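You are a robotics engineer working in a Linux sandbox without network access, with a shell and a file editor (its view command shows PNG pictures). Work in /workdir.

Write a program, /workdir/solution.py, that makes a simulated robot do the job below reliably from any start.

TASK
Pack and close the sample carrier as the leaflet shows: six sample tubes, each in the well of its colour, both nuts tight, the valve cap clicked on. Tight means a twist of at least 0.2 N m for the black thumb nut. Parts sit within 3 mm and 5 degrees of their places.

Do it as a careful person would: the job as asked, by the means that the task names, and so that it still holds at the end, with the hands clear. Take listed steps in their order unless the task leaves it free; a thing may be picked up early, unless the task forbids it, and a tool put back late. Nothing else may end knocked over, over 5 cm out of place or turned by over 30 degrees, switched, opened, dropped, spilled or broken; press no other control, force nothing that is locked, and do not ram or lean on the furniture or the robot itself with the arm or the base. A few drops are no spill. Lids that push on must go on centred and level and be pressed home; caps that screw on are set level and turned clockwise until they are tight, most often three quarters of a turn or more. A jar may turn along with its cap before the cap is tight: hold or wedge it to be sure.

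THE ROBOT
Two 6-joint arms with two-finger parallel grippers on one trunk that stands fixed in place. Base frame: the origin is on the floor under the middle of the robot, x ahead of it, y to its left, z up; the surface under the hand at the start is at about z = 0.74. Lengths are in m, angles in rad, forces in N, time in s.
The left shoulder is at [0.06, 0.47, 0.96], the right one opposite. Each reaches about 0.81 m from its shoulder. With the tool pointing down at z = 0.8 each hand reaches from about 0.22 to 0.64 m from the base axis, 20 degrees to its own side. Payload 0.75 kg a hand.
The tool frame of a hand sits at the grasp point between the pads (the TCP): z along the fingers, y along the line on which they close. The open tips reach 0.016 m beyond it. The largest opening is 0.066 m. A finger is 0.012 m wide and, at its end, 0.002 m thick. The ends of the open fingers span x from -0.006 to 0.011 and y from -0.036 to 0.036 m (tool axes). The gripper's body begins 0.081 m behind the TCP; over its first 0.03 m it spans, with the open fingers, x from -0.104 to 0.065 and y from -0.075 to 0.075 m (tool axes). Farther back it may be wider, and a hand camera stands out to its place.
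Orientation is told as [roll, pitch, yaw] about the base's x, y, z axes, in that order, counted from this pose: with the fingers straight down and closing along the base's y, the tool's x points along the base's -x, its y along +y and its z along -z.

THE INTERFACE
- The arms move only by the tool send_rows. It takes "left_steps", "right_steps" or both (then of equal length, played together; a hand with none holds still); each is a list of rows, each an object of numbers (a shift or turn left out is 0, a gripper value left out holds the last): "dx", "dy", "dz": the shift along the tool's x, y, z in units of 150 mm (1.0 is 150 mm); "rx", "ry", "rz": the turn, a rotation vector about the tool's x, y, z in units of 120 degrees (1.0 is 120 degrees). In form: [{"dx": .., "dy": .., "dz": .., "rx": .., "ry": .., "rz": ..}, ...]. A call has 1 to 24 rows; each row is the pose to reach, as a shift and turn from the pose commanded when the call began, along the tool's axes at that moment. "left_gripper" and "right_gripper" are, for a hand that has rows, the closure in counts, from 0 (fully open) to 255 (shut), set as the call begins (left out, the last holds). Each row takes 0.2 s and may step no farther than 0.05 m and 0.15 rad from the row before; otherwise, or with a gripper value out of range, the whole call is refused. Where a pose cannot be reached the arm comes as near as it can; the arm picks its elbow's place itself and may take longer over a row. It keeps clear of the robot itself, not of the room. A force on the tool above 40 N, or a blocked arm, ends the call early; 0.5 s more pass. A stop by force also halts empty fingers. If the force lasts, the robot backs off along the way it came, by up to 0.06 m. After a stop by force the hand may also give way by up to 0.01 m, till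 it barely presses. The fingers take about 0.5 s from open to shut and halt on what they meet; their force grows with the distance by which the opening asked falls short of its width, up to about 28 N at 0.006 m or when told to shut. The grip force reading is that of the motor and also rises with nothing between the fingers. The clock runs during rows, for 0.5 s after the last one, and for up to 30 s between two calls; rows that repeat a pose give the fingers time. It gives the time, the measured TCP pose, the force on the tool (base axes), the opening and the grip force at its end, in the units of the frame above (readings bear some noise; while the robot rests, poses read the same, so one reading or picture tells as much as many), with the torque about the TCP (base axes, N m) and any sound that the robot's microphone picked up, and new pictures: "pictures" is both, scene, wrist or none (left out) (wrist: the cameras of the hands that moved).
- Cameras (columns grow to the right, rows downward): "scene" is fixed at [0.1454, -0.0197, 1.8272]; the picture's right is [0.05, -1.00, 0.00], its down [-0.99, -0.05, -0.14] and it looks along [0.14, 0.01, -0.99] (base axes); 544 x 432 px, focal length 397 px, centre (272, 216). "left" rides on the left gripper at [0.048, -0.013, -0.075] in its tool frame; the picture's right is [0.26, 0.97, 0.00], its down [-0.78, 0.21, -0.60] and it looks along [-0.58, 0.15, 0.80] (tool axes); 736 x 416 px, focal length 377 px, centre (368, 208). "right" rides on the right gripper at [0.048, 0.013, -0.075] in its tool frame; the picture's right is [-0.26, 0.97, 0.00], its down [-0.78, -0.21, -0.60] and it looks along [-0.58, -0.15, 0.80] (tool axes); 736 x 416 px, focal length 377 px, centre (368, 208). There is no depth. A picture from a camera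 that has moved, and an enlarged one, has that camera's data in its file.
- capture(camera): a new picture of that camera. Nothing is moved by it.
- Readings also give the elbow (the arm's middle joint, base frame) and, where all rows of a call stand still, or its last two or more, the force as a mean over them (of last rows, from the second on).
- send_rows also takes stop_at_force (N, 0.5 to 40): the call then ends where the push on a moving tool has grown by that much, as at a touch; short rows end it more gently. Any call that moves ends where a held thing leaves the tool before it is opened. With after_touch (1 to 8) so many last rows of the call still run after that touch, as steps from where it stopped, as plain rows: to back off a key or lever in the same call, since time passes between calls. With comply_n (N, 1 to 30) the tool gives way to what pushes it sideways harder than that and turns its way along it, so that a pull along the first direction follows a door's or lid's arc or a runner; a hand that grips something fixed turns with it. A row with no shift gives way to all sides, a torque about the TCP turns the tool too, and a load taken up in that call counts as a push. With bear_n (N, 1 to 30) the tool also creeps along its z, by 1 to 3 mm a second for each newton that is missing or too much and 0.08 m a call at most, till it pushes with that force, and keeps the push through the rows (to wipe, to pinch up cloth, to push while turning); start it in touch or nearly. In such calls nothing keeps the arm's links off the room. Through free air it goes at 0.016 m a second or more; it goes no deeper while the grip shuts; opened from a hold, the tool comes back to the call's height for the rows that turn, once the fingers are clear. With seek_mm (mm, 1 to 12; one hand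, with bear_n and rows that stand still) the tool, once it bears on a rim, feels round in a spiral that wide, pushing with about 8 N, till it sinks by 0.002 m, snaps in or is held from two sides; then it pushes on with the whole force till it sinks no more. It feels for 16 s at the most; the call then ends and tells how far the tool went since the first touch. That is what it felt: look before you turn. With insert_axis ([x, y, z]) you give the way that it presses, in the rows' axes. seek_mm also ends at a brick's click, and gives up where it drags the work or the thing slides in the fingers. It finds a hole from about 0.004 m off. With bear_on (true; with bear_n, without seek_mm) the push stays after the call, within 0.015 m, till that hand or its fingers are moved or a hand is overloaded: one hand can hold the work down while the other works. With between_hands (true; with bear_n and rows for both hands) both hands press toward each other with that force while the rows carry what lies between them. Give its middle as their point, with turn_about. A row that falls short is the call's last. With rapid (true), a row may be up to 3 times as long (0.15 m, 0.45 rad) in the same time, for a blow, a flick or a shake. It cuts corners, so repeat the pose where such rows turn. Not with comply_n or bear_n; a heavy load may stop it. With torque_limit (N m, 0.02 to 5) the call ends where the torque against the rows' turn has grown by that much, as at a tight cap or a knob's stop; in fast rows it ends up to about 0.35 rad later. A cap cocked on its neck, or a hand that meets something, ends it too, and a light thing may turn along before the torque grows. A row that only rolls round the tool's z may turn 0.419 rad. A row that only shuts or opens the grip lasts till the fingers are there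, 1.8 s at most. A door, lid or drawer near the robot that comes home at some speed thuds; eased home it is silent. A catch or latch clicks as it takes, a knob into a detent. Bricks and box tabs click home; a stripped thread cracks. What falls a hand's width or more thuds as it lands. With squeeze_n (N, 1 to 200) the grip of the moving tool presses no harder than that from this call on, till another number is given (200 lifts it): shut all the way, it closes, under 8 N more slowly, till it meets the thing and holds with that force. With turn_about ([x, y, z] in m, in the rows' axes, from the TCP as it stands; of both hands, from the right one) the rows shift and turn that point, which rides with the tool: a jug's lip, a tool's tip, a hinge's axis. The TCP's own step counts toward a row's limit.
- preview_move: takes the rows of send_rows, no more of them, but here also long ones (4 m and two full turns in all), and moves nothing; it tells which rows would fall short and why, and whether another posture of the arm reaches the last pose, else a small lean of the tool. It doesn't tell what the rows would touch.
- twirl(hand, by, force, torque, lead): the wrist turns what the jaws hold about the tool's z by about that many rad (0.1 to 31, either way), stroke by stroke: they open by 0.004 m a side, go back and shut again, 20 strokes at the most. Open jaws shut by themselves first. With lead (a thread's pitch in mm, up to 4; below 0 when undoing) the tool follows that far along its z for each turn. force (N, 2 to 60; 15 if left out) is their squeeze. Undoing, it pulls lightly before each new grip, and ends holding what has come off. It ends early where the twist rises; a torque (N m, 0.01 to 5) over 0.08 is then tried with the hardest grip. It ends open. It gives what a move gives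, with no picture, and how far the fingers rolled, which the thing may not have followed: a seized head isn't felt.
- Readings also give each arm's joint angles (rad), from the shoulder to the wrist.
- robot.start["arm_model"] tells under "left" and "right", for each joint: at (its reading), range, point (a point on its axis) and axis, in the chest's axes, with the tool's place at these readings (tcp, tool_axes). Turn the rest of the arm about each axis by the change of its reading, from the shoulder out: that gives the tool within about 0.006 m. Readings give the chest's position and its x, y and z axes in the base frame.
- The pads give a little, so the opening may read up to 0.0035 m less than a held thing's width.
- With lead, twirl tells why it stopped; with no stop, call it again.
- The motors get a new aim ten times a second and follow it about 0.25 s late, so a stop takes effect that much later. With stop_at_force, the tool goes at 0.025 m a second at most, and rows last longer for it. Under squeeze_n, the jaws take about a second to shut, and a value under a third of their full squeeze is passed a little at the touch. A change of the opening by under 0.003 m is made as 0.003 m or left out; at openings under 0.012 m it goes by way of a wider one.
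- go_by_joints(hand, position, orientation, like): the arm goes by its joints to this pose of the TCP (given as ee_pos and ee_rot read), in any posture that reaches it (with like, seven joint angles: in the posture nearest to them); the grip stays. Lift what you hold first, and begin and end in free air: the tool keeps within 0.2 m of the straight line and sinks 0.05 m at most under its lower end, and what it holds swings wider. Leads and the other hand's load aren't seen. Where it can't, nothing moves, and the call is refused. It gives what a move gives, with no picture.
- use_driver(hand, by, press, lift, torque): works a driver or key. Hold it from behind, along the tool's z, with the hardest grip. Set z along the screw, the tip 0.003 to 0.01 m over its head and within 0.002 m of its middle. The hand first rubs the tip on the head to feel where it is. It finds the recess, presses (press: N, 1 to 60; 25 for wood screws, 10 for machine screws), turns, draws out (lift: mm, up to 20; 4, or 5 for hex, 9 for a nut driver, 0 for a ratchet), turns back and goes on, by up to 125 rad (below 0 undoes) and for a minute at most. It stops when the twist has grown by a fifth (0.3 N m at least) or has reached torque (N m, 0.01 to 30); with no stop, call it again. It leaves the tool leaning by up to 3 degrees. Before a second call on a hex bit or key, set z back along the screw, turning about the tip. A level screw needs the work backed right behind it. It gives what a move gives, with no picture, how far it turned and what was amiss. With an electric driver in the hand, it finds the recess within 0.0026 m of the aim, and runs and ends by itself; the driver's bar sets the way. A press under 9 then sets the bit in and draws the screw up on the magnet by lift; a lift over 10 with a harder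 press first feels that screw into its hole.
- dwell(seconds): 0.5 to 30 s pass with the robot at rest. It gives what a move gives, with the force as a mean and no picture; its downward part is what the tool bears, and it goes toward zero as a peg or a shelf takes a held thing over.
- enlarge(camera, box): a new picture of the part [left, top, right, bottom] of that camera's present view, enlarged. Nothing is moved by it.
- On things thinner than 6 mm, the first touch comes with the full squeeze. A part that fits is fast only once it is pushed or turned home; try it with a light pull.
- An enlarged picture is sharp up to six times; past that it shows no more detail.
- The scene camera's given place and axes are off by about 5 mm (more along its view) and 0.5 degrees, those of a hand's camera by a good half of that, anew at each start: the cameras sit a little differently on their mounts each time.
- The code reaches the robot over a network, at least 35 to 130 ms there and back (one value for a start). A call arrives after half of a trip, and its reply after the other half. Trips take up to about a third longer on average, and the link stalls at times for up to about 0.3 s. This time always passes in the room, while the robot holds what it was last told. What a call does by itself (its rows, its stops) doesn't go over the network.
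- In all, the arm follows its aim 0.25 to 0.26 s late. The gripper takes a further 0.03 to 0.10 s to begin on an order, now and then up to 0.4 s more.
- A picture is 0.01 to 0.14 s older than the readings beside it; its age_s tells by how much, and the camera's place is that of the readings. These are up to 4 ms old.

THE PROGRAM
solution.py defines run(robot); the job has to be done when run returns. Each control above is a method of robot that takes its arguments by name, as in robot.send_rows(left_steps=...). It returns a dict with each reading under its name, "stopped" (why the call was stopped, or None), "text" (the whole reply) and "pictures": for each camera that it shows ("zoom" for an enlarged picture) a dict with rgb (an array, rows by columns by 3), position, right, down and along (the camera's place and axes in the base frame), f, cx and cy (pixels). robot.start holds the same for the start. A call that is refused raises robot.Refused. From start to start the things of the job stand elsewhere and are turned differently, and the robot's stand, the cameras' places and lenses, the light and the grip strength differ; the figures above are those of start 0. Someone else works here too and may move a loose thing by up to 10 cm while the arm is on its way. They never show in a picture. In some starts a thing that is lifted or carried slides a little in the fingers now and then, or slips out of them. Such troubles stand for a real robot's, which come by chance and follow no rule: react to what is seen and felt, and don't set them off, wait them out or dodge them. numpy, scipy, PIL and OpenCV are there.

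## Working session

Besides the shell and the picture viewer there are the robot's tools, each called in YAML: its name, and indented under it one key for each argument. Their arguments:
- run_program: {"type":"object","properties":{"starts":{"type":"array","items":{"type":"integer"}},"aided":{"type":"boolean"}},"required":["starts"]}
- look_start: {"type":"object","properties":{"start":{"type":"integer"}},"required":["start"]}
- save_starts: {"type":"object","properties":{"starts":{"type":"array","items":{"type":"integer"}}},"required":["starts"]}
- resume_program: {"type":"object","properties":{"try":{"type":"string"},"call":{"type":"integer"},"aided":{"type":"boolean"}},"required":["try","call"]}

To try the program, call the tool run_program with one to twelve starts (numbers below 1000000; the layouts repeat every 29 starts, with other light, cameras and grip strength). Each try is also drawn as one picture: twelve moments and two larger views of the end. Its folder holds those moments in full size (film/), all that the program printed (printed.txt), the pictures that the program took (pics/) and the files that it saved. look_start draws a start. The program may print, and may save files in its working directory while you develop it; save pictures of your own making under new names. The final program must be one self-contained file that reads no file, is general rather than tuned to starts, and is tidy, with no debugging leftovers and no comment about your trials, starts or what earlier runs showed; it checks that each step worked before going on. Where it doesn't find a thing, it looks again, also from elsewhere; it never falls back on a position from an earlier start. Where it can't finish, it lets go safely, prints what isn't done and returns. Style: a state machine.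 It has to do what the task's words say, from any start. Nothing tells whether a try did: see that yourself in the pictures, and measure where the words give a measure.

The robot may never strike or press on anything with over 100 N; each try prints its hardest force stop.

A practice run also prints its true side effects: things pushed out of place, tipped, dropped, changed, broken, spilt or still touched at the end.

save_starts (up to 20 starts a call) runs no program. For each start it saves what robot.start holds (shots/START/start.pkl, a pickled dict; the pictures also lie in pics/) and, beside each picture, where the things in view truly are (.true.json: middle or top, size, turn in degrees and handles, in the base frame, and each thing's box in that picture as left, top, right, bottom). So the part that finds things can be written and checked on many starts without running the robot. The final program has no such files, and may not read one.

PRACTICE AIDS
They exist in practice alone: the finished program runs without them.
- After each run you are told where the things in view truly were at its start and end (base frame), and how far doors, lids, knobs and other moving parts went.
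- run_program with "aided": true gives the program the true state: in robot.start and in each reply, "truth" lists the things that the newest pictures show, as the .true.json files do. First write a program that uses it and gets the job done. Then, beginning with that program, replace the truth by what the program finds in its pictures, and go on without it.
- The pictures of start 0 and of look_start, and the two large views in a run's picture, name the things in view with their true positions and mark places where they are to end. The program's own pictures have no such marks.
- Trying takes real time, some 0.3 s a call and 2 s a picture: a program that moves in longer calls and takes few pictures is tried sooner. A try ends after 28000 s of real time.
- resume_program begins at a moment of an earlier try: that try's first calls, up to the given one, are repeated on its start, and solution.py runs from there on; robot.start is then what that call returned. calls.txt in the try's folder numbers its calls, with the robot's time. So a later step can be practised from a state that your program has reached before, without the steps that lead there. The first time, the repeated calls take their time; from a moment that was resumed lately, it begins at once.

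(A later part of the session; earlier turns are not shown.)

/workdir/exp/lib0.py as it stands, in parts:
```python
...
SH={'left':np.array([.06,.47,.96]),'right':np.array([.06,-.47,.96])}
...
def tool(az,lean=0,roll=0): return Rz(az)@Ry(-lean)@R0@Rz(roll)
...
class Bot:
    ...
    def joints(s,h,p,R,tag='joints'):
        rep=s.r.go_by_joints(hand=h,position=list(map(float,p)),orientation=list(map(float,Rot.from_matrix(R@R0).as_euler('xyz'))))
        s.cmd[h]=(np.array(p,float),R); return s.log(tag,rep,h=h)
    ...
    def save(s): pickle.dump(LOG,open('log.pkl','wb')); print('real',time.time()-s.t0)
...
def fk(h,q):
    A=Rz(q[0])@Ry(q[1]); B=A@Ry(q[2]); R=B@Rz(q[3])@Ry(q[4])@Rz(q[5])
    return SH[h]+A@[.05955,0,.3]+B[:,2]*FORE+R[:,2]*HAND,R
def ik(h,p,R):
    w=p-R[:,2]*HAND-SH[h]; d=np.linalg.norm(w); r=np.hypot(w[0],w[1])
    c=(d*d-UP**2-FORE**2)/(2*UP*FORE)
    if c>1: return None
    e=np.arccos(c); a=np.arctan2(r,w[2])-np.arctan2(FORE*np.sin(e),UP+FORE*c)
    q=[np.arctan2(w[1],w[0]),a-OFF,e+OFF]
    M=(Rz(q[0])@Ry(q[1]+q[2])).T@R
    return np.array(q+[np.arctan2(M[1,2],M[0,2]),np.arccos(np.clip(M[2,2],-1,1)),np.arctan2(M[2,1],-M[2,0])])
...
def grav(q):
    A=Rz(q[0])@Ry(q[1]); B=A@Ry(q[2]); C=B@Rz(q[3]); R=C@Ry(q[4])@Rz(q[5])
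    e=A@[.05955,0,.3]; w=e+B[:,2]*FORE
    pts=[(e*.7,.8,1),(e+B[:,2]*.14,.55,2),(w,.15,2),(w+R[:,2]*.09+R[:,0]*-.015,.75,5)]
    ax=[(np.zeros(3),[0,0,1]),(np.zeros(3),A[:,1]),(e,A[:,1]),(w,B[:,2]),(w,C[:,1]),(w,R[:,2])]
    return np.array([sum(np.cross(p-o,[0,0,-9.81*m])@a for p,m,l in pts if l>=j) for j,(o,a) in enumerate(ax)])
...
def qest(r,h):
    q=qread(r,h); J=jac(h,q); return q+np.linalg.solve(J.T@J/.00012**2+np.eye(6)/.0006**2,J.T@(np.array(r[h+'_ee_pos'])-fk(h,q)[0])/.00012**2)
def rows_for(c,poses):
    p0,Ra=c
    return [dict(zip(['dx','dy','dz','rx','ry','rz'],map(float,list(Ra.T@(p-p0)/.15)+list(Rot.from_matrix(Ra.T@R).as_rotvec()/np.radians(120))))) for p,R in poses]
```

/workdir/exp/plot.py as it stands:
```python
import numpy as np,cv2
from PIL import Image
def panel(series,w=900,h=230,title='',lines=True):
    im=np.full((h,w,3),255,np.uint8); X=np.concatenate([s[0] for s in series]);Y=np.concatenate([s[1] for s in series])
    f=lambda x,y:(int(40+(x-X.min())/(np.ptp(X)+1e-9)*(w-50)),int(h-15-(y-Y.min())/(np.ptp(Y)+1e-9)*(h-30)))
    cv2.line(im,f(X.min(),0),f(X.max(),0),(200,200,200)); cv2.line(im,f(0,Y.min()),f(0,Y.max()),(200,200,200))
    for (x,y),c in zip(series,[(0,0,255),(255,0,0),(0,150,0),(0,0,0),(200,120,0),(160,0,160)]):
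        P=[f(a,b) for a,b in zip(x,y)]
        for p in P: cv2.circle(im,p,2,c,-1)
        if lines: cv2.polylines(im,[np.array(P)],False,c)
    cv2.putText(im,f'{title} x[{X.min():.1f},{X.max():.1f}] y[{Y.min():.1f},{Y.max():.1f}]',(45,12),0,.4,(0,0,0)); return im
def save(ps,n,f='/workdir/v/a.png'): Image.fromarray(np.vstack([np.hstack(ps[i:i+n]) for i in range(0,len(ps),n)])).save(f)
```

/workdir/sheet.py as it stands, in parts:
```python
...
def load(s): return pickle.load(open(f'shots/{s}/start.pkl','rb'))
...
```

View /workdir/v/a.png

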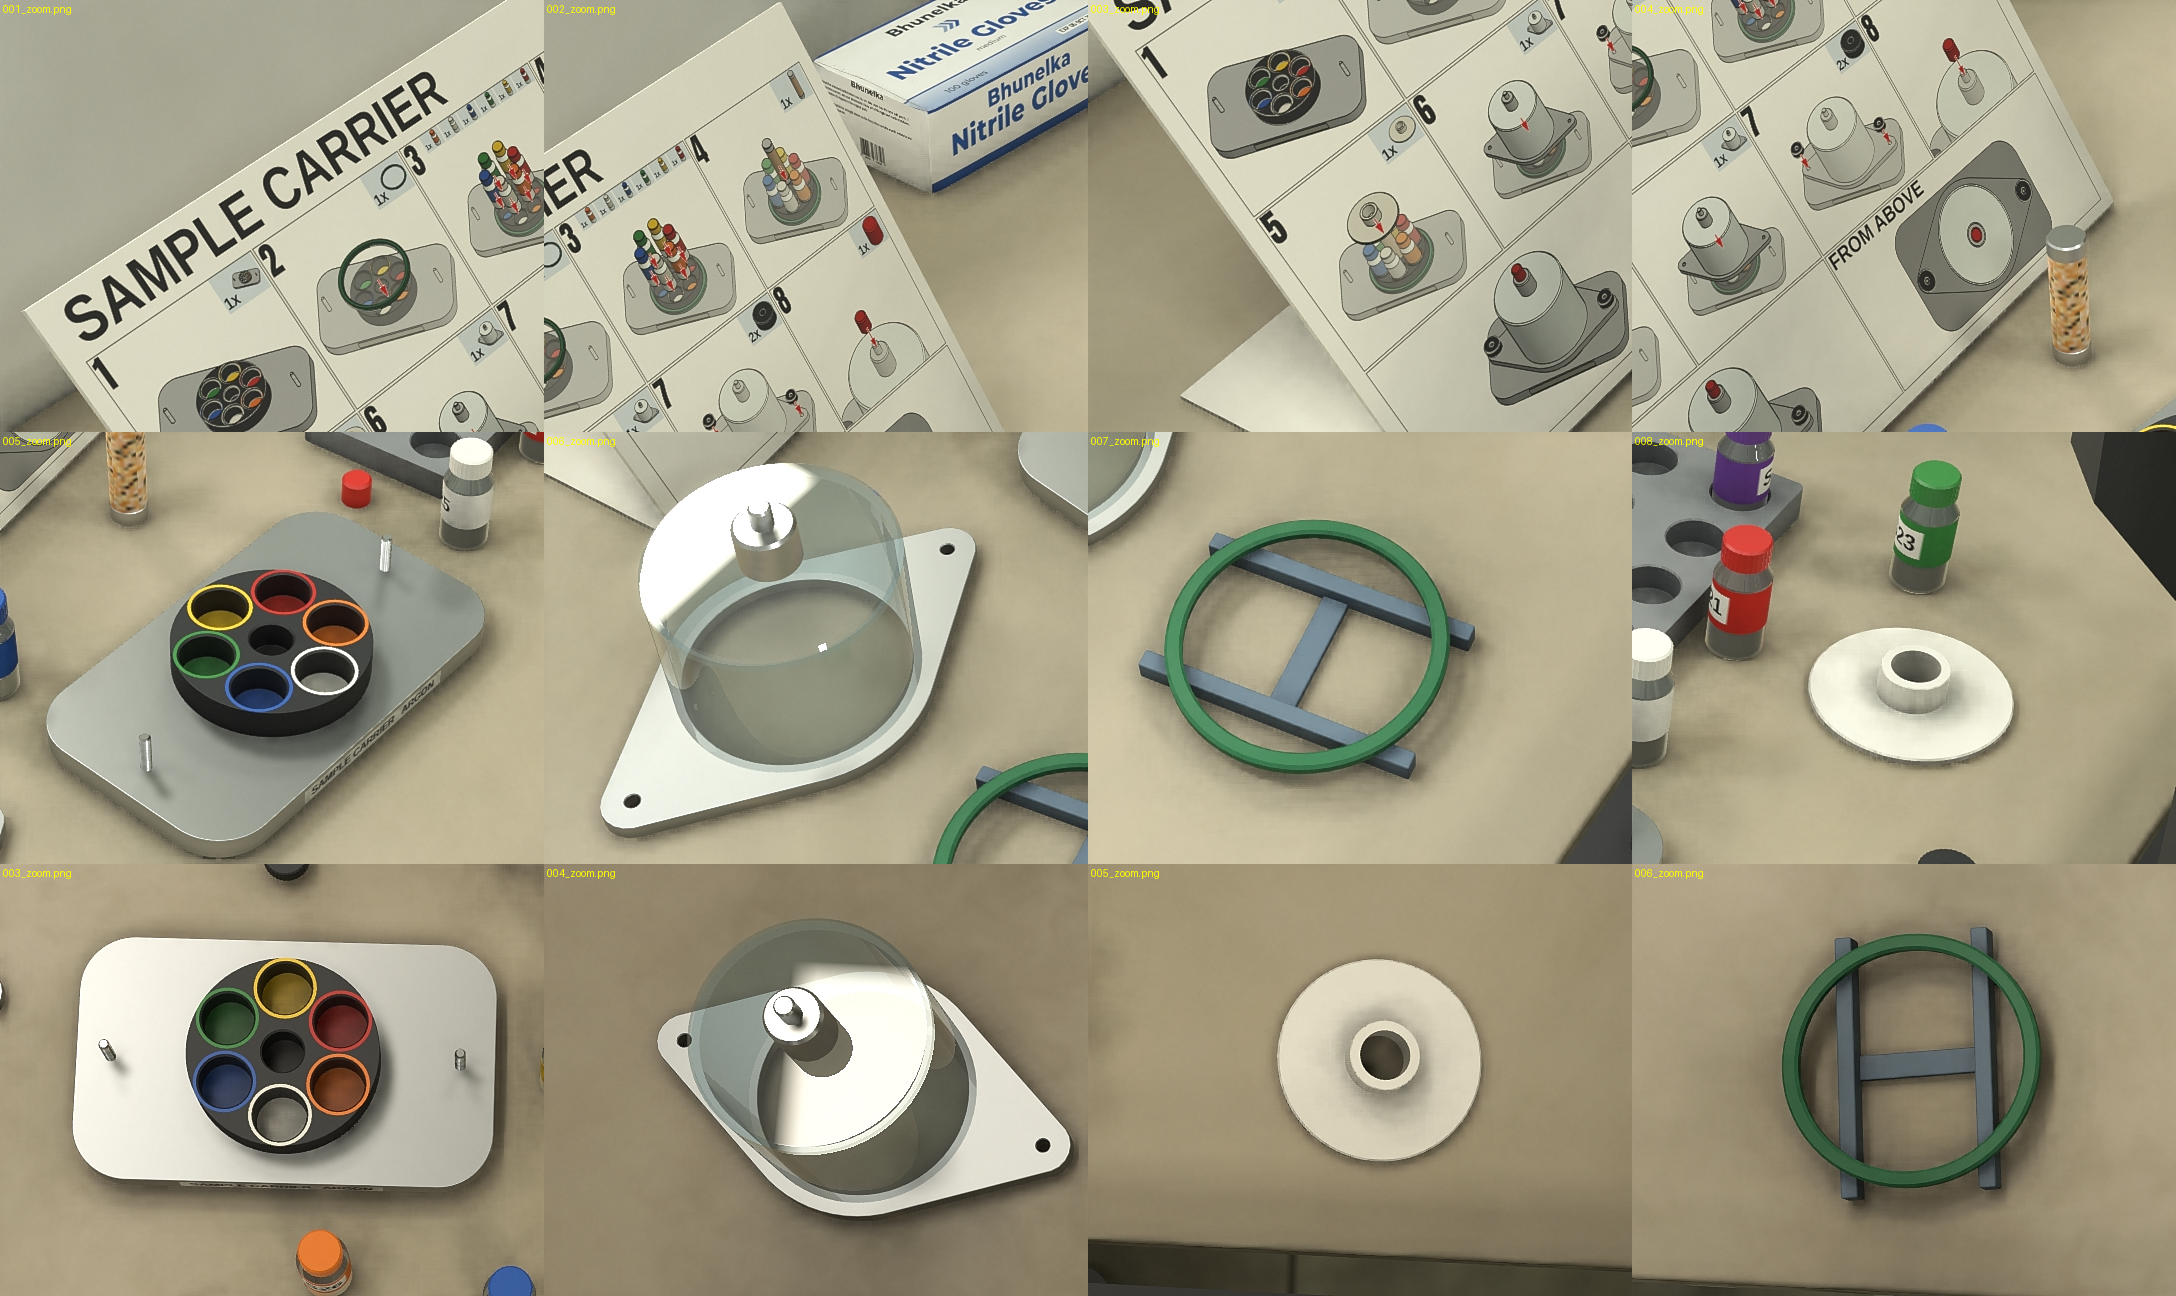

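View /workdir/v/b.png

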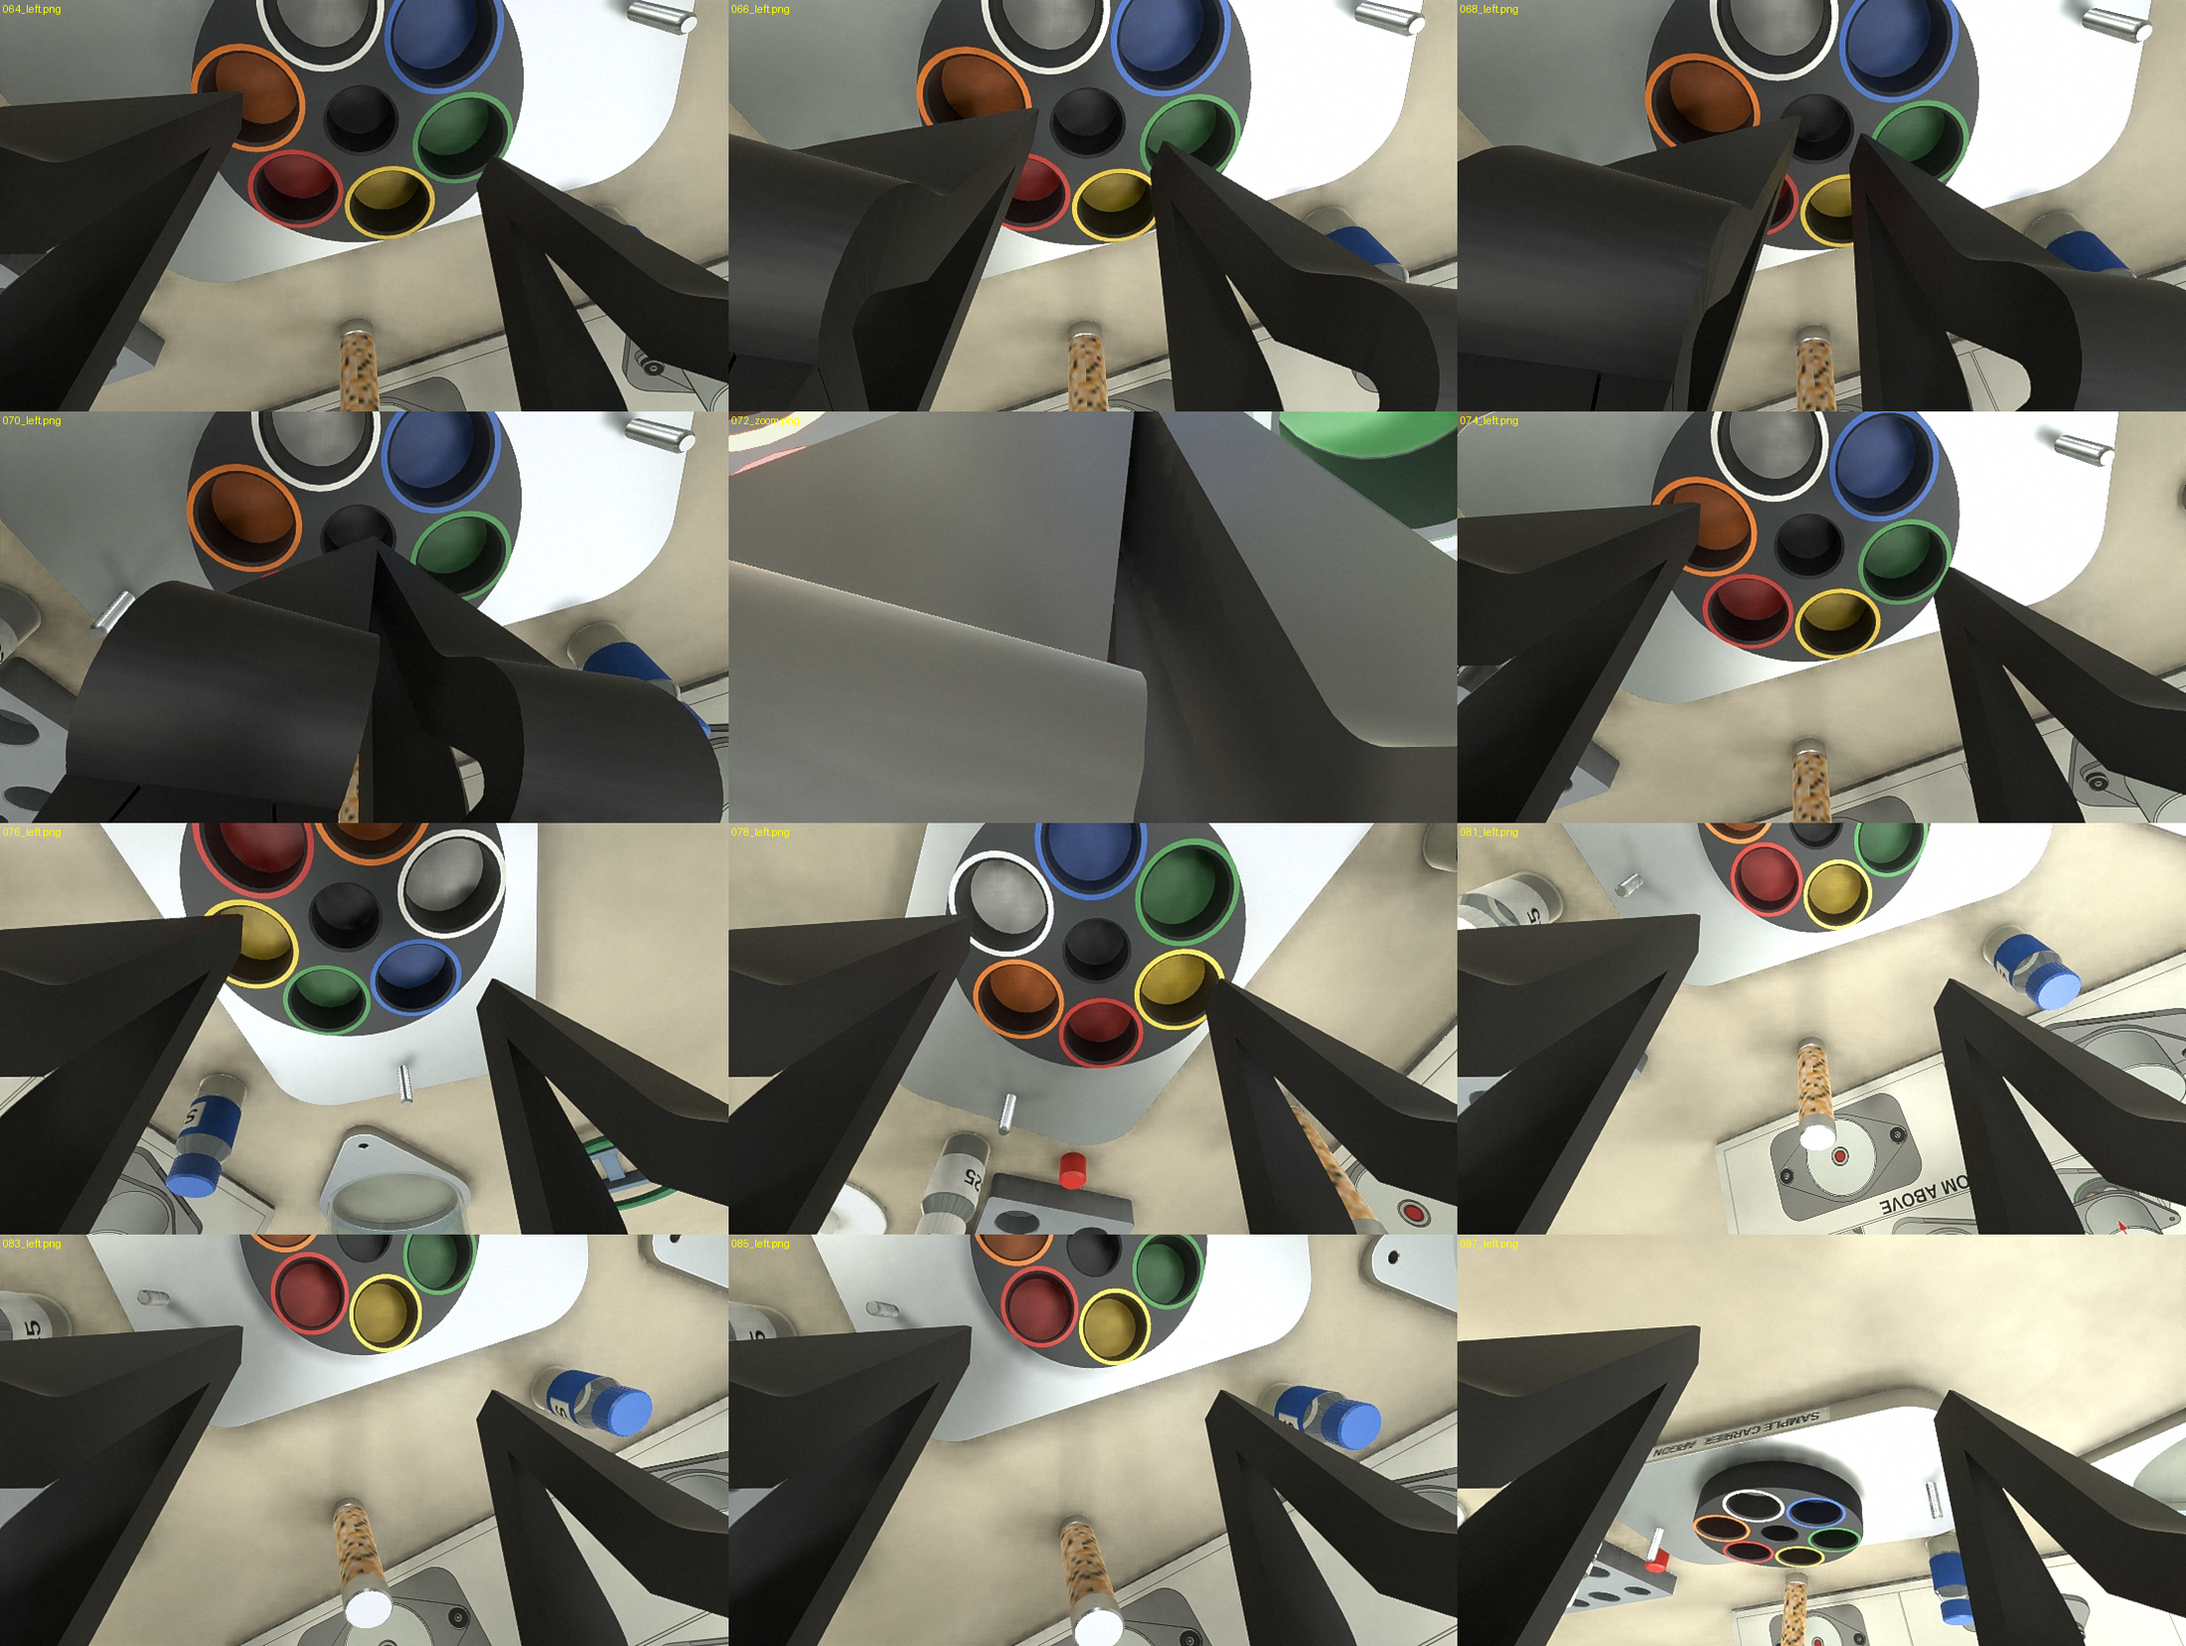

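```bash
cd /workdir; cat exp/e3.py; cat exp/a7.py exp/a8.py exp/a9.py; head -c 5000 runs/008_start3/printed.txt
```

```text
def rows_for(c,poses):
    p0,Ra=c
    return [dict(zip(['dx','dy','dz','rx','ry','rz'],map(float,list(Ra.T@(p-p0)/.15)+list(Rot.from_matrix(Ra.T@R).as_rotvec()/np.radians(120))))) for p,R in poses]
def run(robot):
    b=Bot(robot); rng=np.random.default_rng(2); rec=[]
    W=np.array([.005,.016,.014,.007,.009,.009])
    centres=[(.3,.0,.95,0),(.5,.0,.92,0),(.62,0,.92,.5),(.45,0,.9,0.1)]
    q={}
    for h in SH:
        p=SH[h]+[.3,0,0]; b.joints(h,p,tool(0)); q[h]=ik(h,p,tool(0))
    def send(Q,tag):
        r=robot.send_rows(**{h+'_steps':rows_for(b.cmd[h],[fk(h,x) for x in Q[h]]) for h in SH})
        for h in SH: b.cmd[h]=fk(h,Q[h][-1]); q[h]=Q[h][-1]
        if r['stopped']: print(r['stopped'])
        rec.append((tag,Q,{k:v for k,v in r.items() if k not in('pictures','truth')}))
    for d,_,z,lean in centres:
        c={}
        for h in SH:
            az=(-.55 if h=='left' else .55) if d>.4 else 0
            c[h]=ik(h,SH[h]*[1,1,0]+[d*np.cos(az),d*np.sin(az),z+.05*(h=='left')],tool(az,lean,rng.uniform(-.5,.5)))
        send({h:[q[h]+(c[h]-q[h])*i/16 for i in range(1,17)] for h in SH},'far')
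        for k in range(30):
            n=rng.choice([1,2,3,5]); Q={}
            for h in SH:
                Q[h]=[c[h]+W*rng.uniform(-1.7,1.7,6)]*n
                if k%3==2: Q[h]=Q[h]+[c[h]]
            send(Q,'step')
    pickle.dump(rec,open('rec.pkl','wb'))
    # touch the table with the left hand
    h='left'; p=np.array([.25,.25,.80]); b.joints(h,p,tool(0)); 
    r=b.move(h,p-[0,0,.06],step=.003,stop_at_force=8); print(r['text'])
    for k in range(2):
        r=b.move(h,b.cmd[h][0],hold=3); print(r['left_ee_pos'],r['left_mean force'])
    r=b.move(h,b.cmd[h][0]+[0,0,.05]); print(r['left_ee_pos'],r['left_wrist_force'])
    b.save()
from a3 import *
np.set_printoptions(precision=2,suppress=True,linewidth=220)
dt=.02
for s in [0,1]:
  rec=pickle.load(open(f'/workdir/runs/007_start{s}/rec.pkl','rb'))
  for h in SH:
    Qm=np.array([ik(h,*pose(r,h)) for _,_,r in rec]); G=np.array([grav(q) for q in Qm])
    if s==0 and h=='left': print([(len(rec[k][1][h]),round(rec[k][2]['time_s']-rec[k-1][2]['time_s'],2)) for k in range(1,14)])
    K=[k for k in range(1,len(rec)) if rec[k][0]=='step']; N=100
    U=np.zeros((len(K),N,6)); M=np.zeros((len(K),N,1))
    for i,k in enumerate(K):
        rows=np.array([rec[k-1][1][h][-1]]+list(rec[k][1][h])); n=len(rows)-1; T=n*.2+.5
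        t=np.arange(N)*dt-.06-.1
        U[i]=np.stack([np.interp(t,np.arange(n+1)*.2,rows[:,j]) for j in range(6)],1); M[i,:,0]=t+.1<T
    q0=Qm[np.array(K)-1]; q1=Qm[K]; g=G[K]
    def sim(x):
        c,a,w,wg,tf,tc=x.reshape(6,6); q=q0.copy(); W=w+wg*(abs(g)-abs(g).mean(0)); sag=c+a*g
        for t in range(N):
            e=U[:,t]+sag-q; ec=np.clip(e,-W,W); q=q+M[:,t]*((e-ec)*(1-np.exp(-dt/abs(tf)))+ec*dt*tc)
        return q
    x0=np.array([[0]*6,[0,.003,.003,0,0,0],[.005,.016,.014,.007,.009,.009],[0]*6,[.15]*6,[.08]*6]).ravel(); sg=np.array([.01,.02,.01,.002,.1,.2]).repeat(6)
    r=least_squares(lambda x:np.r_[(sim(x)-q1).ravel()*1000,(x-x0)/sg*.5],x0,x_scale=sg); X=r.x.reshape(6,6)
    print(s,h,'rms mrad',((sim(r.x)-q1)*1000).std(0),'\n  c',X[0]*1000,'a',X[1]*1000,'w',X[2]*1000,'wg',X[3]*1000,'\n  tf',X[4],'creep',X[5])
    # stiffness from the force readings
    tau=[]
    for (_,_,r),q in zip(rec,Qm):
        p,R=fk(h,q); J=np.array([np.r_[(fk(h,q+e*1e-6)[0]-p)/1e-6,Rot.from_matrix(fk(h,q+e*1e-6)[1]@R.T).as_rotvec()/1e-6] for e in np.eye(6)])
        tau.append(J@np.r_[r[h+'_wrist_force'],r[h+'_ft_torque']])
    tau=np.array(tau); e=np.array([Q[h][-1] for _,Q,_ in rec])+X[0]+X[1]*G-Qm
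    print('  kp',np.array([np.polyfit(e[:,j],tau[:,j],1) for j in range(6)]).T.round(2).tolist(),np.array([np.std(tau[:,j]-np.polyval(np.polyfit(e[:,j],tau[:,j],1),e[:,j])) for j in range(6)]))
from a3 import *
from plot import *
ps=[]
for h in SH:
  R=[pickle.load(open(f'/workdir/runs/007_start{s}/rec.pkl','rb')) for s in (0,1)]
  Q=[np.array([qread(r,h) for _,_,r in rec]) for rec in R]; P=[np.array([pose(r,h)[0] for _,_,r in rec]) for rec in R]
  t=np.array([r['time_s'] for _,_,r in R[0]]); d=(Q[0]-Q[1])*1000
  ps+=[panel([(t,d[:,1]),(t,d[:,2]),(t,d[:,4])],title='j2 j3 j5'),panel([(t,d[:,0]),(t,d[:,3]),(t,d[:,5])],title='j1 j4 j6'),panel([(t,(P[0]-P[1])[:,k]*1000) for k in range(3)],title='xyz'),panel([(t,d[:,1]+d[:,2]+d[:,4])],title='pitch')]
save(ps,2)
from a3 import *
from lib0 import *
rec=pickle.load(open(f'/workdir/runs/008_start3/rec.pkl','rb'))
for h in ['right']:
  Qm=np.array([qest(r[2],h) for r in rec])
  for k in list(range(12,19))+list(range(20,38)):
    if rec[k][0]=='far': continue
    U=np.array(rec[k][1][h]); g=grav(Qm[k]); sag=g*np.array([0,2.9,2.8,10,10,0])/1000; n=-3 if len(U) in(9,14) else -1
    print(rec[k][0][:3],n,' | '.join(f'{(U[n,j]+sag[j]-Qm[k-1,j])*1000:5.1f} {(Qm[k,j]-Qm[k-1,j])*1000:5.1f} {(U[n,j]+sag[j]-Qm[k,j])*1000:5.1f}' for j in range(6)),rec[k][2]['time_s'])
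0.3 big True [ 0.1  1.3 -0.4] [ 0.  -0.6 -1.1] [ 3.2 -0.9  2.4  1.6 -4.2  1. ]
0.3 same True [1.4 0.8 0.5] [ 2.4 -0.2  0.9] [ 3.   1.9 -4.2 -0.5 -0.3  1. ]
0.3 small True [-0.8  1.4 -0.7] [-0.7  0.5 -0.6] [ 1.6 -1.1  3.6  4.6 -1.2 -3.7]
0.3 big True [0.7 0.1 0.1] [ 0.6 -0.9  0.6] [-0.5  1.9 -2.4  1.7  0.2 -4.3]
0.3 same True [-0.3  0.1 -0.7] [-2.2  0.5 -2.3] [ 0.1  1.5  1.   0.1  0.1 -2.3]
0.3 small True [ 0.4 -0.   0.2] [ 1.  -0.4  1.3] [-0.3  2.  -3.   0.2  2.4 -0.8]
0.3 big True [-1.4  1.4 -2.3] [-0.2 -0.5 -0.5] [3.9 4.6 3.1 0.8 2.  1.4]
0.3 same True [ 2.4 -0.6  1.5] [1.7 0.3 1.7] [-1.4  0.4 -5.8 -0.3 -2.5 -0.6]
0.3 small True [-1.3  1.1 -1.4] [-0.8 -0.1 -0.4] [3.2 1.5 3.1 0.6 2.3 1. ]
0.3 big True [ 1.3 -0.1  1.1] [1.4 0.6 1.6] [-1.5  0.  -3.9  2.1 -0.6  2.1]
0.3 same True [-1.1 -0.4 -0.2] [-0.8 -0.4 -0.2] [-0.9 -0.5  1.3 -1.5  2.9 -1.9]
0.3 small True [0.3 0.8 0.7] [ 1.9 -0.9  0.9] [ 0.5  0.5 -2.9  3.4  2.4  2.6]
0.3 big False [-0.4  0.8 -1.3] [-1.2  0.1 -1.4] [ 0.8  0.6  4.3  3.2 -4.6 -0.6]
0.3 same False [0.7 0.1 1.4] [ 1.3 -0.9  0.5] [ 0.9  0.5 -5.4 -0.7  4.7  2.4]
0.3 small False [ 0.4  0.8 -0.7] [-1.3 -0.4 -1.1] [ 0.3  1.8  0.6  4.3 -3.  -0.2]
0.3 big False [0.7 0.4 1.1] [ 1.4 -1.4  1.4] [ 2.6  2.6 -6.4 -2.3  5.5  9.5]
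0.3 same False [-0.5  0.5 -0.3] [-0.8 -0.6 -0.9] [ 0.3 -0.4  2.   2.8 -1.2  2.5]
0.3 small False [ 1.2 -0.4  0.7] [-0.7  0.4 -0.6] [-2.1  2.3 -4.9  1.5  2.4  2.3]
0.5 big True [-0.2  1.8 -1.1] [ 0.8  0.8 -1.5] [ 3.5  1.1  2.1 -1.3  2.8  0.2]
0.5 same True [1.3 0.1 2.9] [-1.5 -0.5  1. ] [ 2.  -2.8 -5.1 -1.1  2.1  0.2]
0.5 small True [1.  0.3 1. ] [-0.2 -1.  -1.4] [ 1.7 -0.  -3.3 -0.5  1.2 -1.5]
0.5 big True [ 0.6 -1.9  1. ] [1.3 0.8 1.8] [-2.   0.5 -4.  -1.2 -3.1  2.6]
0.5 same True [0.3 0.1 0.1] [-0.2 -1.1 -0.1] [-0.1 -2.9  4.3  1.2 -5.6 -4.4]
0.5 small True [-0.9 -0.1 -2. ] [-0.1 -0.2  0.9] [-0.1  4.5 -0.8 -2.8  4.2  0.4]
0.5 big True [ 0.4  0.2 -0.5] [-1.6 -1.  -1.1] [-0.3  2.5 -2.4  2.7  1.4  3.8]
0.5 same True [-0.9 -0.2 -0.3] [1.1 1.2 0.8] [-0.4 -2.1  4.5 -2.3 -1.9  0.8]
0.5 small True [ 1.2  0.5 -0.7] [-1.2  0.9 -0.6] [ 2.4  0.8  1.2 -0.4 -5.9  1.7]
0.5 big True [ 1.6 -0.2  1.7] [ 1.3 -0.1  0.8] [ 1.7 -1.9 -2.5 -0.6 -4.1  1. ]
0.5 same True [-1.4  1.2 -1.9] [-1.7 -1.2 -3.4] [-0.3 -1.1  7.9  2.4 -0.1 -5. ]
0.5 small True [-1.6 -0.  -0.4] [-1.   0.3  0.4] [-0.7 -4.4  8.4 -2.5 -3.2  7.4]
0.5 big False [-1.3 -0.6 -1.7] [-1.  -1.  -1.3] [-1.6  0.2  5.4 -1.8 -2.9 -3.9]
0.5 same False [ 0.1 -0.7  1. ] [0.9 0.  0.5] [-0.9  0.4 -4.1 -0.5  3.6 -1.9]
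0.5 small False [ 1.  -0.3 -0. ] [-0.6  0.  -0.3] [ 0.7  2.6 -4.4 -0.6  0.6  4.9]
0.5 big False [0.8 0.5 1.1] [1.5 0.3 2.8] [-0.2  2.4 -7.5  4.3  7.  -1. ]
0.5 same False [ 0.4 -0.1  1.1] [-0.5 -0.9 -0. ] [-0.4 -0.3 -3.5  1.2  2.2  6. ]
0.5 small False [-1.1  0.2 -3.8] [0.4 0.7 0.6] [-0.3  5.1  4.  -1.2 -0.1 -3.8]
stopped in row 4 (left hand): the force on the tool passed its limit at 40 N (the readings are from after the stop); the commanded pose is now the measured one
0.58 big True [ -8.9   9.1 -19. ] [-8.1  0.4  1.7] [  7.8  57.8 -46.8  -7.7  84.1 -10.7]
stopped in row 4 (left hand): the force on the tool passed its limit at 40 N (the readings are from after the stop); the commanded pose is now the measured one
0.58 same True [-25.9  19.8 -22.7] [-10.8  -0.7   2.2] [  8.1  71.9 -51.4  -7.6 184.5 -14.7]
0.58 small True [-25.7  18.7 -25.1] [-8.4 -5.1  0.1] [  7.4  64.3 -28.6  -9.6 165.7  -9.1]
stopped in row 10 (left hand): the force on the tool passed its limit at 40 N (the readings are from after the stop); the commanded pose is now the measured one
0.58 big True [-33.3  24.2 -23.6] [-12.4  -3.   -5.1] [  7.6  50.5   1.8  -6.6 195.2 -19.2]
stopped in row 8 (left hand): the force on the tool passed its limit at 40 N (the readings are from after the stop); the commanded pose is now the measured one
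0.58 same True [-35.5  25.6 -29. ] [-12.7  -3.3  -6.9] [  7.7  74.3 -22.4  -6.6 221.2 -14.2]
0.58 small True [-34.5  25.9 -27.7] [-13.2  -2.6  -6.4] [  9.2  73.4 -25.5  -6.7 220.5  -8.3]
0.58 big True [-39.6  27.4 -34.8] [-14.8  -3.5  -9.8] [  7.4  51.1  43.7  -9.2 185.4 -18.1]
0.58 same True [-38.2  27.5 -27.8] [-12.9  -3.3  -9.4] [  7.8  37.   45.   -6.1 184.6 -13.1]
0.58 small True [-38.5  28.2 -30.9] [-12.2  -2.5  -1.6] [  7.8  42.4  45.9  -4.1 183.8 -13.1]
0.58 big True [-34.7  26.1 -38.1] [-14.   -1.5  -9.9] [  8.9  95.7 -33.8  -7.  223.1 -10.8]
0.58 same True [-33.4  25.3 -25.8] [-13.5  -2.7  -8.1] [  8.9  67.2 -23.3  -7.  215.8  -8.8]
0.58 small True [-34.1  25.7 -34.1] [-12.9  -0.9  -0.3] [  8.4  88.1 -33.1  -5.2 222.  -12.7]
0.58 big False [-39.   24.5 -29.2] [-12.7  -3.6  -7.9] [  3.8  52.7  16.5 -10.9 200.4 -12.4]
0.58 same False [-36.2  23.3 -17.8] [-14.   -4.9  -8.3] [  3.4  42.2  -5.1  -7.1 210.9 -11.4]
0.58 small False [-42.   27.5 -31.3] [-12.8  -5.1 -11.2] [  3.4  48.2  34.7  -4.3 203.9 -13.9]
0.58 big False [-30.7  19.5 -14.1] [-13.5  -2.8  -9.4] [  2.6  72.4 -79.9  -6.6 239.9 -20.5]
0.58 same False [-36.2  23.4 -29.4] [-10.1
```

```bash
cd /workdir; cat > exp/e5.py <<'E'
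def run(robot):
    b=Bot(robot); rec=[]; h='left'; rng=np.random.default_rng(0)
    az=-.6; p=SH[h]*[1,1,0]+[.5*np.cos(az),.5*np.sin(az),.9]; R=tool(az)
    b.joints('right',SH['right']+[.3,0,0],tool(0)); b.joints(h,p,R); c=ik(h,p,R)
    def send(Q,tag):
        r=robot.send_rows(**{h+'_steps':rows_for(b.cmd[h],[fk(h,x) for x in Q])}); b.cmd[h]=fk(h,Q[-1])
        rec.append((tag,Q,{k:v for k,v in r.items() if k not in('pictures','truth')}))
        if r['stopped']: print(r['stopped'])
    for k in range(10): send([c]*2,'hold')
    W=np.array([10,22,16,7,7,12])/1000
    for s in list(np.linspace(0,1,12))+list(np.linspace(1,-1,24))+list(np.linspace(-1,1,24))+list(np.linspace(1,0,12)): send([c+W*s]*2,'sweep')
    for k in range(8):
        t=rng.normal(0,.003,6)
        send([c+t+W*(1-i/12)*(-1)**i for i in range(12) for _ in (0,1)],'dither'); send([c+t]*2,'after')
    for k in range(8):
        t=rng.normal(0,.003,6)
        send([c+t+W*(1-i/23)*(-1)**i for i in range(24)],'dither1'); send([c+t]*2,'after1')
    pickle.dump(rec,open('rec.pkl','wb'))
E
cat exp/lib0.py exp/e5.py > solution.py
```

```text
(no output)
```

run_program:
  starts: [0,1]
  aided: true

```text
start 0: the program ran to its end; ended at 182 s after 116 calls; force stops 0; side effects: none; picture: runs/009_start0/film.png
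truly, at the start (base frame, m): carrier base middle [0.45, 0.095, 0.759], turned -89.0 degrees; gasket ring middle [0.308, 0.365, 0.753], turned -83.0 degrees; desiccant cartridge middle [0.57, -0.062, 0.782], turned 62.0 degrees; keeper disc middle [0.29, -0.192, 0.75], turned 50.0 degrees; carrier bell middle [0.505, 0.36, 0.801], turned -104.0 degrees; red sample tube middle [0.64, -0.261, 0.771], turned 172.0 degrees; yellow sample tube middle [0.452, -0.057, 0.771], turned -57.0 degrees; green sample tube middle [0.588, -0.016, 0.771], turned 6.0 degrees; blue sample tube middle [0.323, -0.033, 0.771], turned 40.0 degrees; white sample tube middle [0.589, -0.176, 0.771], turned -116.0 degrees; orange sample tube middle [0.337, 0.066, 0.771], turned -87.0 degrees; black thumb nut middle [0.268, 0.039, 0.747], turned 22.0 degrees; black thumb nut middle [0.569, 0.103, 0.747], turned 38.0 degrees; valve cap middle [0.306, 0.132, 0.748], turned 32.0 degrees; purple sample tube middle [0.459, -0.231, 0.775], turned -61.0 degrees; sample holder middle [0.485, -0.165, 0.749], turned -90.0 degrees
truly, at the end (base frame, m): carrier base middle [0.45, 0.095, 0.759], turned -89.0 degrees; gasket ring middle [0.308, 0.365, 0.753], turned -83.0 degrees; desiccant cartridge middle [0.57, -0.062, 0.782], turned 62.0 degrees; keeper disc middle [0.29, -0.192, 0.75], turned 50.0 degrees; carrier bell middle [0.505, 0.36, 0.801], turned -104.0 degrees; red sample tube middle [0.64, -0.261, 0.771], turned 172.0 degrees; yellow sample tube middle [0.452, -0.057, 0.771], turned -57.0 degrees; green sample tube middle [0.588, -0.016, 0.771], turned 6.0 degrees; blue sample tube middle [0.323, -0.033, 0.771], turned 40.0 degrees; white sample tube middle [0.589, -0.176, 0.771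], turned -116.0 degrees; orange sample tube middle [0.337, 0.066, 0.771], turned -87.0 degrees; black thumb nut middle [0.268, 0.039, 0.747], turned 22.0 degrees; black thumb nut middle [0.569, 0.103, 0.747], turned 38.0 degrees; valve cap middle [0.306, 0.132, 0.748], turned 32.0 degrees; gasket rest middle [0.308, 0.365, 0.745], turned -83.0 degrees; purple sample tube middle [0.459, -0.231, 0.775], turned -61.0 degrees

start 1: the program ran to its end; ended at 183 s after 116 calls; force stops 0; side effects: none; picture: runs/009_start1/film.png
truly, at the start (base frame, m): carrier base middle [0.45, 0.09, 0.759], turned -90.0 degrees; gasket ring middle [0.32, 0.332, 0.753], turned -91.0 degrees; desiccant cartridge middle [0.328, 0.009, 0.782], turned -124.0 degrees; keeper disc middle [0.352, -0.314, 0.75], turned -60.0 degrees; carrier bell middle [0.499, 0.374, 0.801], turned -108.0 degrees; red sample tube middle [0.372, -0.204, 0.771], turned -45.0 degrees; yellow sample tube middle [0.592, 0.086, 0.771], turned 78.0 degrees; green sample tube middle [0.58, 0.005, 0.771], turned 167.0 degrees; blue sample tube middle [0.578, -0.057, 0.771], turned -19.0 degrees; white sample tube middle [0.652, -0.137, 0.771], turned -172.0 degrees; orange sample tube middle [0.59, -0.195, 0.771], turned 143.0 degrees; black thumb nut middle [0.304, 0.092, 0.747], turned -165.0 degrees; black thumb nut middle [0.312, 0.455, 0.747], turned -119.0 degrees; valve cap middle [0.233, 0.134, 0.748], turned -162.0 degrees; purple sample tube middle [0.459, -0.231, 0.775], turned -61.0 degrees; gasket rest middle [0.32, 0.332, 0.745], turned -91.0 degrees
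truly, at the end (base frame, m): carrier base middle [0.45, 0.09, 0.759], turned -90.0 degrees; gasket ring middle [0.32, 0.332, 0.753], turned -91.0 degrees; desiccant cartridge middle [0.328, 0.009, 0.782], turned -124.0 degrees; keeper disc middle [0.352, -0.314, 0.75], turned -60.0 degrees; carrier bell middle [0.499, 0.374, 0.801], turned -108.0 degrees; red sample tube middle [0.372, -0.204, 0.771], turned -45.0 degrees; yellow sample tube middle [0.592, 0.086, 0.771], turned 78.0 degrees; green sample tube middle [0.58, 0.005, 0.771], turned 167.0 degrees; blue sample tube middle [0.578, -0.057, 0.771], turned -19.0 degrees; white sample tube middle [0.652, -0.137, 0.771], turned -172.0 degrees; orange sample tube middle [0.59, -0.195, 0.771], turned 143.0 degrees; black thumb nut middle [0.312, 0.455, 0.747], turned -119.0 degrees; gasket rest middle [0.32, 0.332, 0.745], turned -91.0 degrees; sample carrier leaflet middle [0.766, 0.131, 0.873], turned -78.0 degrees; purple sample tube middle [0.459, -0.231, 0.775], turned -61.0 degrees; sample holder middle [0.485, -0.165, 0.749], turned -90.0 degrees
```

```bash
cd /workdir/exp; cat > a10.py <<'E'
from lib0 import *
from plot import *
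np.set_printoptions(precision=1,suppress=True,linewidth=200)
h='left';S=[[] for j in range(6)]
for s in (0,1):
    rec=pickle.load(open(f'/workdir/runs/009_start{s}/rec.pkl','rb'))
    c=rec[0][1][0]; Q=np.array([qest(r[2],h) for r in rec])-c; U=np.array([r[1][-1] for r in rec])-c
    for j in range(6): S[j].append((U[:82,j]*1000,Q[:82,j]*1000))
    print(grav(c))
    for k in list(range(10))+list(range(82,len(rec))):
        if s==0 or rec[k][0][0]=='a': print(rec[k][0],(Q[k]-U[k])*1000,(np.array(rec[k][2]['left_ee_pos'])-fk(h,rec[k][1][-1])[0])*1000,rec[k][2]['time_s'])
save([panel(S[j],w=600,h=400,title=f'j{j+1}') for j in range(6)],3)
E
python3 a10.py
```

```text
[ 0.   7.6  3.4 -0.   0.1  0. ]
hold [-1.8  8.8 -0.1  0.1  4.6 -2. ] [-1.8  0.1 -4.3] 4.1
hold [-1.7  9.3  0.4  0.1  4.7 -2. ] [-1.9  0.3 -4.7] 5.1
hold [-1.6  9.5  0.6  0.1  4.8 -2. ] [-2.   0.4 -4.9] 6.0
hold [-1.6  9.2  1.9  0.2  4.3 -2. ] [-2.1  0.5 -5.1] 7.0
hold [-1.2  9.1  2.  -0.5  4.5 -2. ] [-2.2  0.5 -5.1] 8.0
hold [-1.1  9.6  2.2 -0.4  4.4 -2. ] [-2.2  0.6 -5.4] 8.9
hold [-1.   9.8  2.4 -0.4  4.5 -2. ] [-2.3  0.7 -5.6] 9.8
hold [-1.1  9.8  3.5 -0.4  3.8 -2. ] [-2.3  0.7 -5.9] 10.8
hold [-0.9 10.6  3.1 -0.4  4.  -2. ] [-2.3  0.8 -6.1] 11.8
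hold [-0.9 10.8  3.4 -0.3  4.2 -2. ] [-2.4  0.9 -6.3] 12.7
dither [ 1.2 22.1 10.3  0.2  5.3  1.9] [ -4.1   3.6 -13.9] 86.6
after [ 0.4 19.9  9.3 -0.4  1.1  0.9] [ -3.4   2.5 -12.5] 87.5
dither [ 1.  21.3 13.   1.   1.8  2.9] [ -4.2   3.6 -14.4] 92.9
after [-0.3 19.3 11.7  1.  -0.7  1.9] [ -3.7   2.7 -13. ] 93.9
dither [ 1.2 25.3 13.4  0.9 -0.7 -0.1] [ -3.9   3.7 -16.4] 99.2
after [ 0.6 23.4 11.8  0.4 -2.5 -1.1] [ -3.3   2.8 -15. ] 100.2
dither [ 2.  22.5 12.6 -0.7 -0.3  1.9] [ -3.7   3.5 -14.9] 105.5
after [ 0.8 20.4 11.1 -0.7 -0.9  0.9] [ -3.4   2.7 -13.3] 106.5
dither [ 2.  23.6 12.2  1.7  0.8  2.3] [ -3.5   4.  -15.3] 111.8
after [ 1.1 21.7 10.9  1.1 -2.9  1.3] [ -2.8   2.8 -14. ] 112.8
dither [ 0.5 21.2 14.4  2.2 -2.7  1.9] [ -3.7   3.4 -14.7] 118.1
after [-0.5 19.3 13.   1.6 -4.8  0.9] [ -3.2   2.3 -13.4] 119.1
dither [ 0.  20.8 12.4  0.8  1.1  3.5] [ -4.1   3.  -13.9] 124.4
after [-1.  18.5 11.5  0.2 -5.9  2.5] [ -3.1   1.5 -12.5] 125.4
dither [-0.1 25.4  9.2 -3.4  2.1  2.1] [ -4.3   2.1 -15.3] 130.7
after [-0.7 23.5  7.8 -3.9  1.5  1.1] [ -4.    1.4 -13.9] 131.7
dither1 [-1.9 21.7 10.6  0.8  2.1  1. ] [ -4.3   2.1 -13.8] 137.1
after1 [-1.9 21.6 10.5  0.8  2.2  1. ] [ -4.3   2.1 -13.7] 138.0
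dither1 [ 2.2 22.3 11.7  1.  -0.2  2. ] [ -3.2   3.8 -14.4] 143.3
after1 [ 2.2 22.3 11.7  1.  -0.2  2. ] [ -3.2   3.8 -14.4] 144.3
dither1 [-0.5 23.6 10.9  1.6  3.1  2.8] [ -4.3   3.1 -14.8] 149.7
after1 [-0.5 23.4 10.6  1.6  3.   2.8] [ -4.2   3.  -14.6] 150.6
dither1 [-2.  17.5  8.  -0.5  5.2  0.9] [ -4.2   1.6 -11. ] 155.9
after1 [-1.9 18.1  6.9 -0.4  5.7  0.9] [ -4.1   1.6 -11. ] 156.9
dither1 [-0.2 23.1  9.8  0.9 -1.2 -0.8] [ -3.3   2.3 -14.3] 162.2
after1 [-0.2 22.9  9.8  0.9 -1.1 -0.8] [ -3.3   2.3 -14.2] 163.2
dither1 [ 0.6 19.   8.2 -0.2 -1.5  0.3] [ -2.7   2.1 -11.7] 168.6
after1 [ 0.5 18.9  8.1 -0.3 -1.6  0.3] [ -2.7   2.  -11.6] 169.5
dither1 [ 2.  21.3 11.8  1.2 -0.6 -0.1] [ -3.2   3.7 -14. ] 174.8
after1 [ 2.  21.2 11.8  1.2 -0.6 -0.1] [ -3.2   3.7 -13.9] 175.8
dither1 [-0.4 21.4 12.3 -2.5 -1.3  1.9] [ -4.3   2.2 -14.1] 181.2
after1 [-0.8 21.2 12.5 -0.7 -1.5  1.9] [ -4.2   2.3 -14.1] 182.1
[ 0.   7.6  3.4 -0.   0.1  0. ]
after [ 0.8 15.3 10.4  2.8 -4.8  1.9] [ -1.8   2.4 -10.6] 88.4
after [-0.7 20.2 10.7  0.9 -1.9 -0.1] [ -3.4   2.2 -13.1] 94.8
after [ 1.2 20.8 11.1 -0.7 -1.1  2.9] [ -3.3   2.8 -13.6] 101.2
after [-0.6 20.5 11.3  0.8 -1.9 -1.1] [ -3.6   2.2 -13.4] 107.5
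after [ 0.4 24.9  9.   2.8 -4.4  2.3] [ -2.4   2.5 -15. ] 113.8
after [-0.1 18.7  9.2 -1.3 -1.4 -1.1] [ -3.1   1.8 -12. ] 120.1
after [ 0.5 18.6 13.2 -1.3 -6.1  2.5] [ -3.1   2.2 -13. ] 126.4
after [-1.4 18.9 13.8 -1.2 -4.  -2.9] [ -4.1   1.6 -13.3] 132.7
after1 [-0.5 17.4 11.   1.6 -1.4  1. ] [ -3.2   2.3 -11.8] 139.1
after1 [ 0.9 21.  11.2 -0.5 -4.9 -0. ] [ -2.7   2.2 -13.7] 145.4
after1 [-0.8 24.9  7.  -0.6  1.7  2.8] [ -3.5   1.8 -14.3] 151.7
after1 [-1.6 17.8 10.2  1.7 -3.7  0.9] [ -2.9   1.5 -11.8] 158.0
after1 [ 1.4 23.2 10.4 -1.3  1.2  2.2] [ -3.7   3.  -14.5] 164.3
after1 [ 0.8 17.9 10.3  1.9  2.1 -1.7] [ -3.4   3.2 -11.8] 170.6
after1 [ 0.5 22.6 10.1 -1.6  1.1 -0.1] [ -3.8   2.6 -14.1] 176.9
after1 [-0.8 20.3  7.9  2.3  0.4 -0.1] [ -3.    2.2 -12.3] 183.2
```

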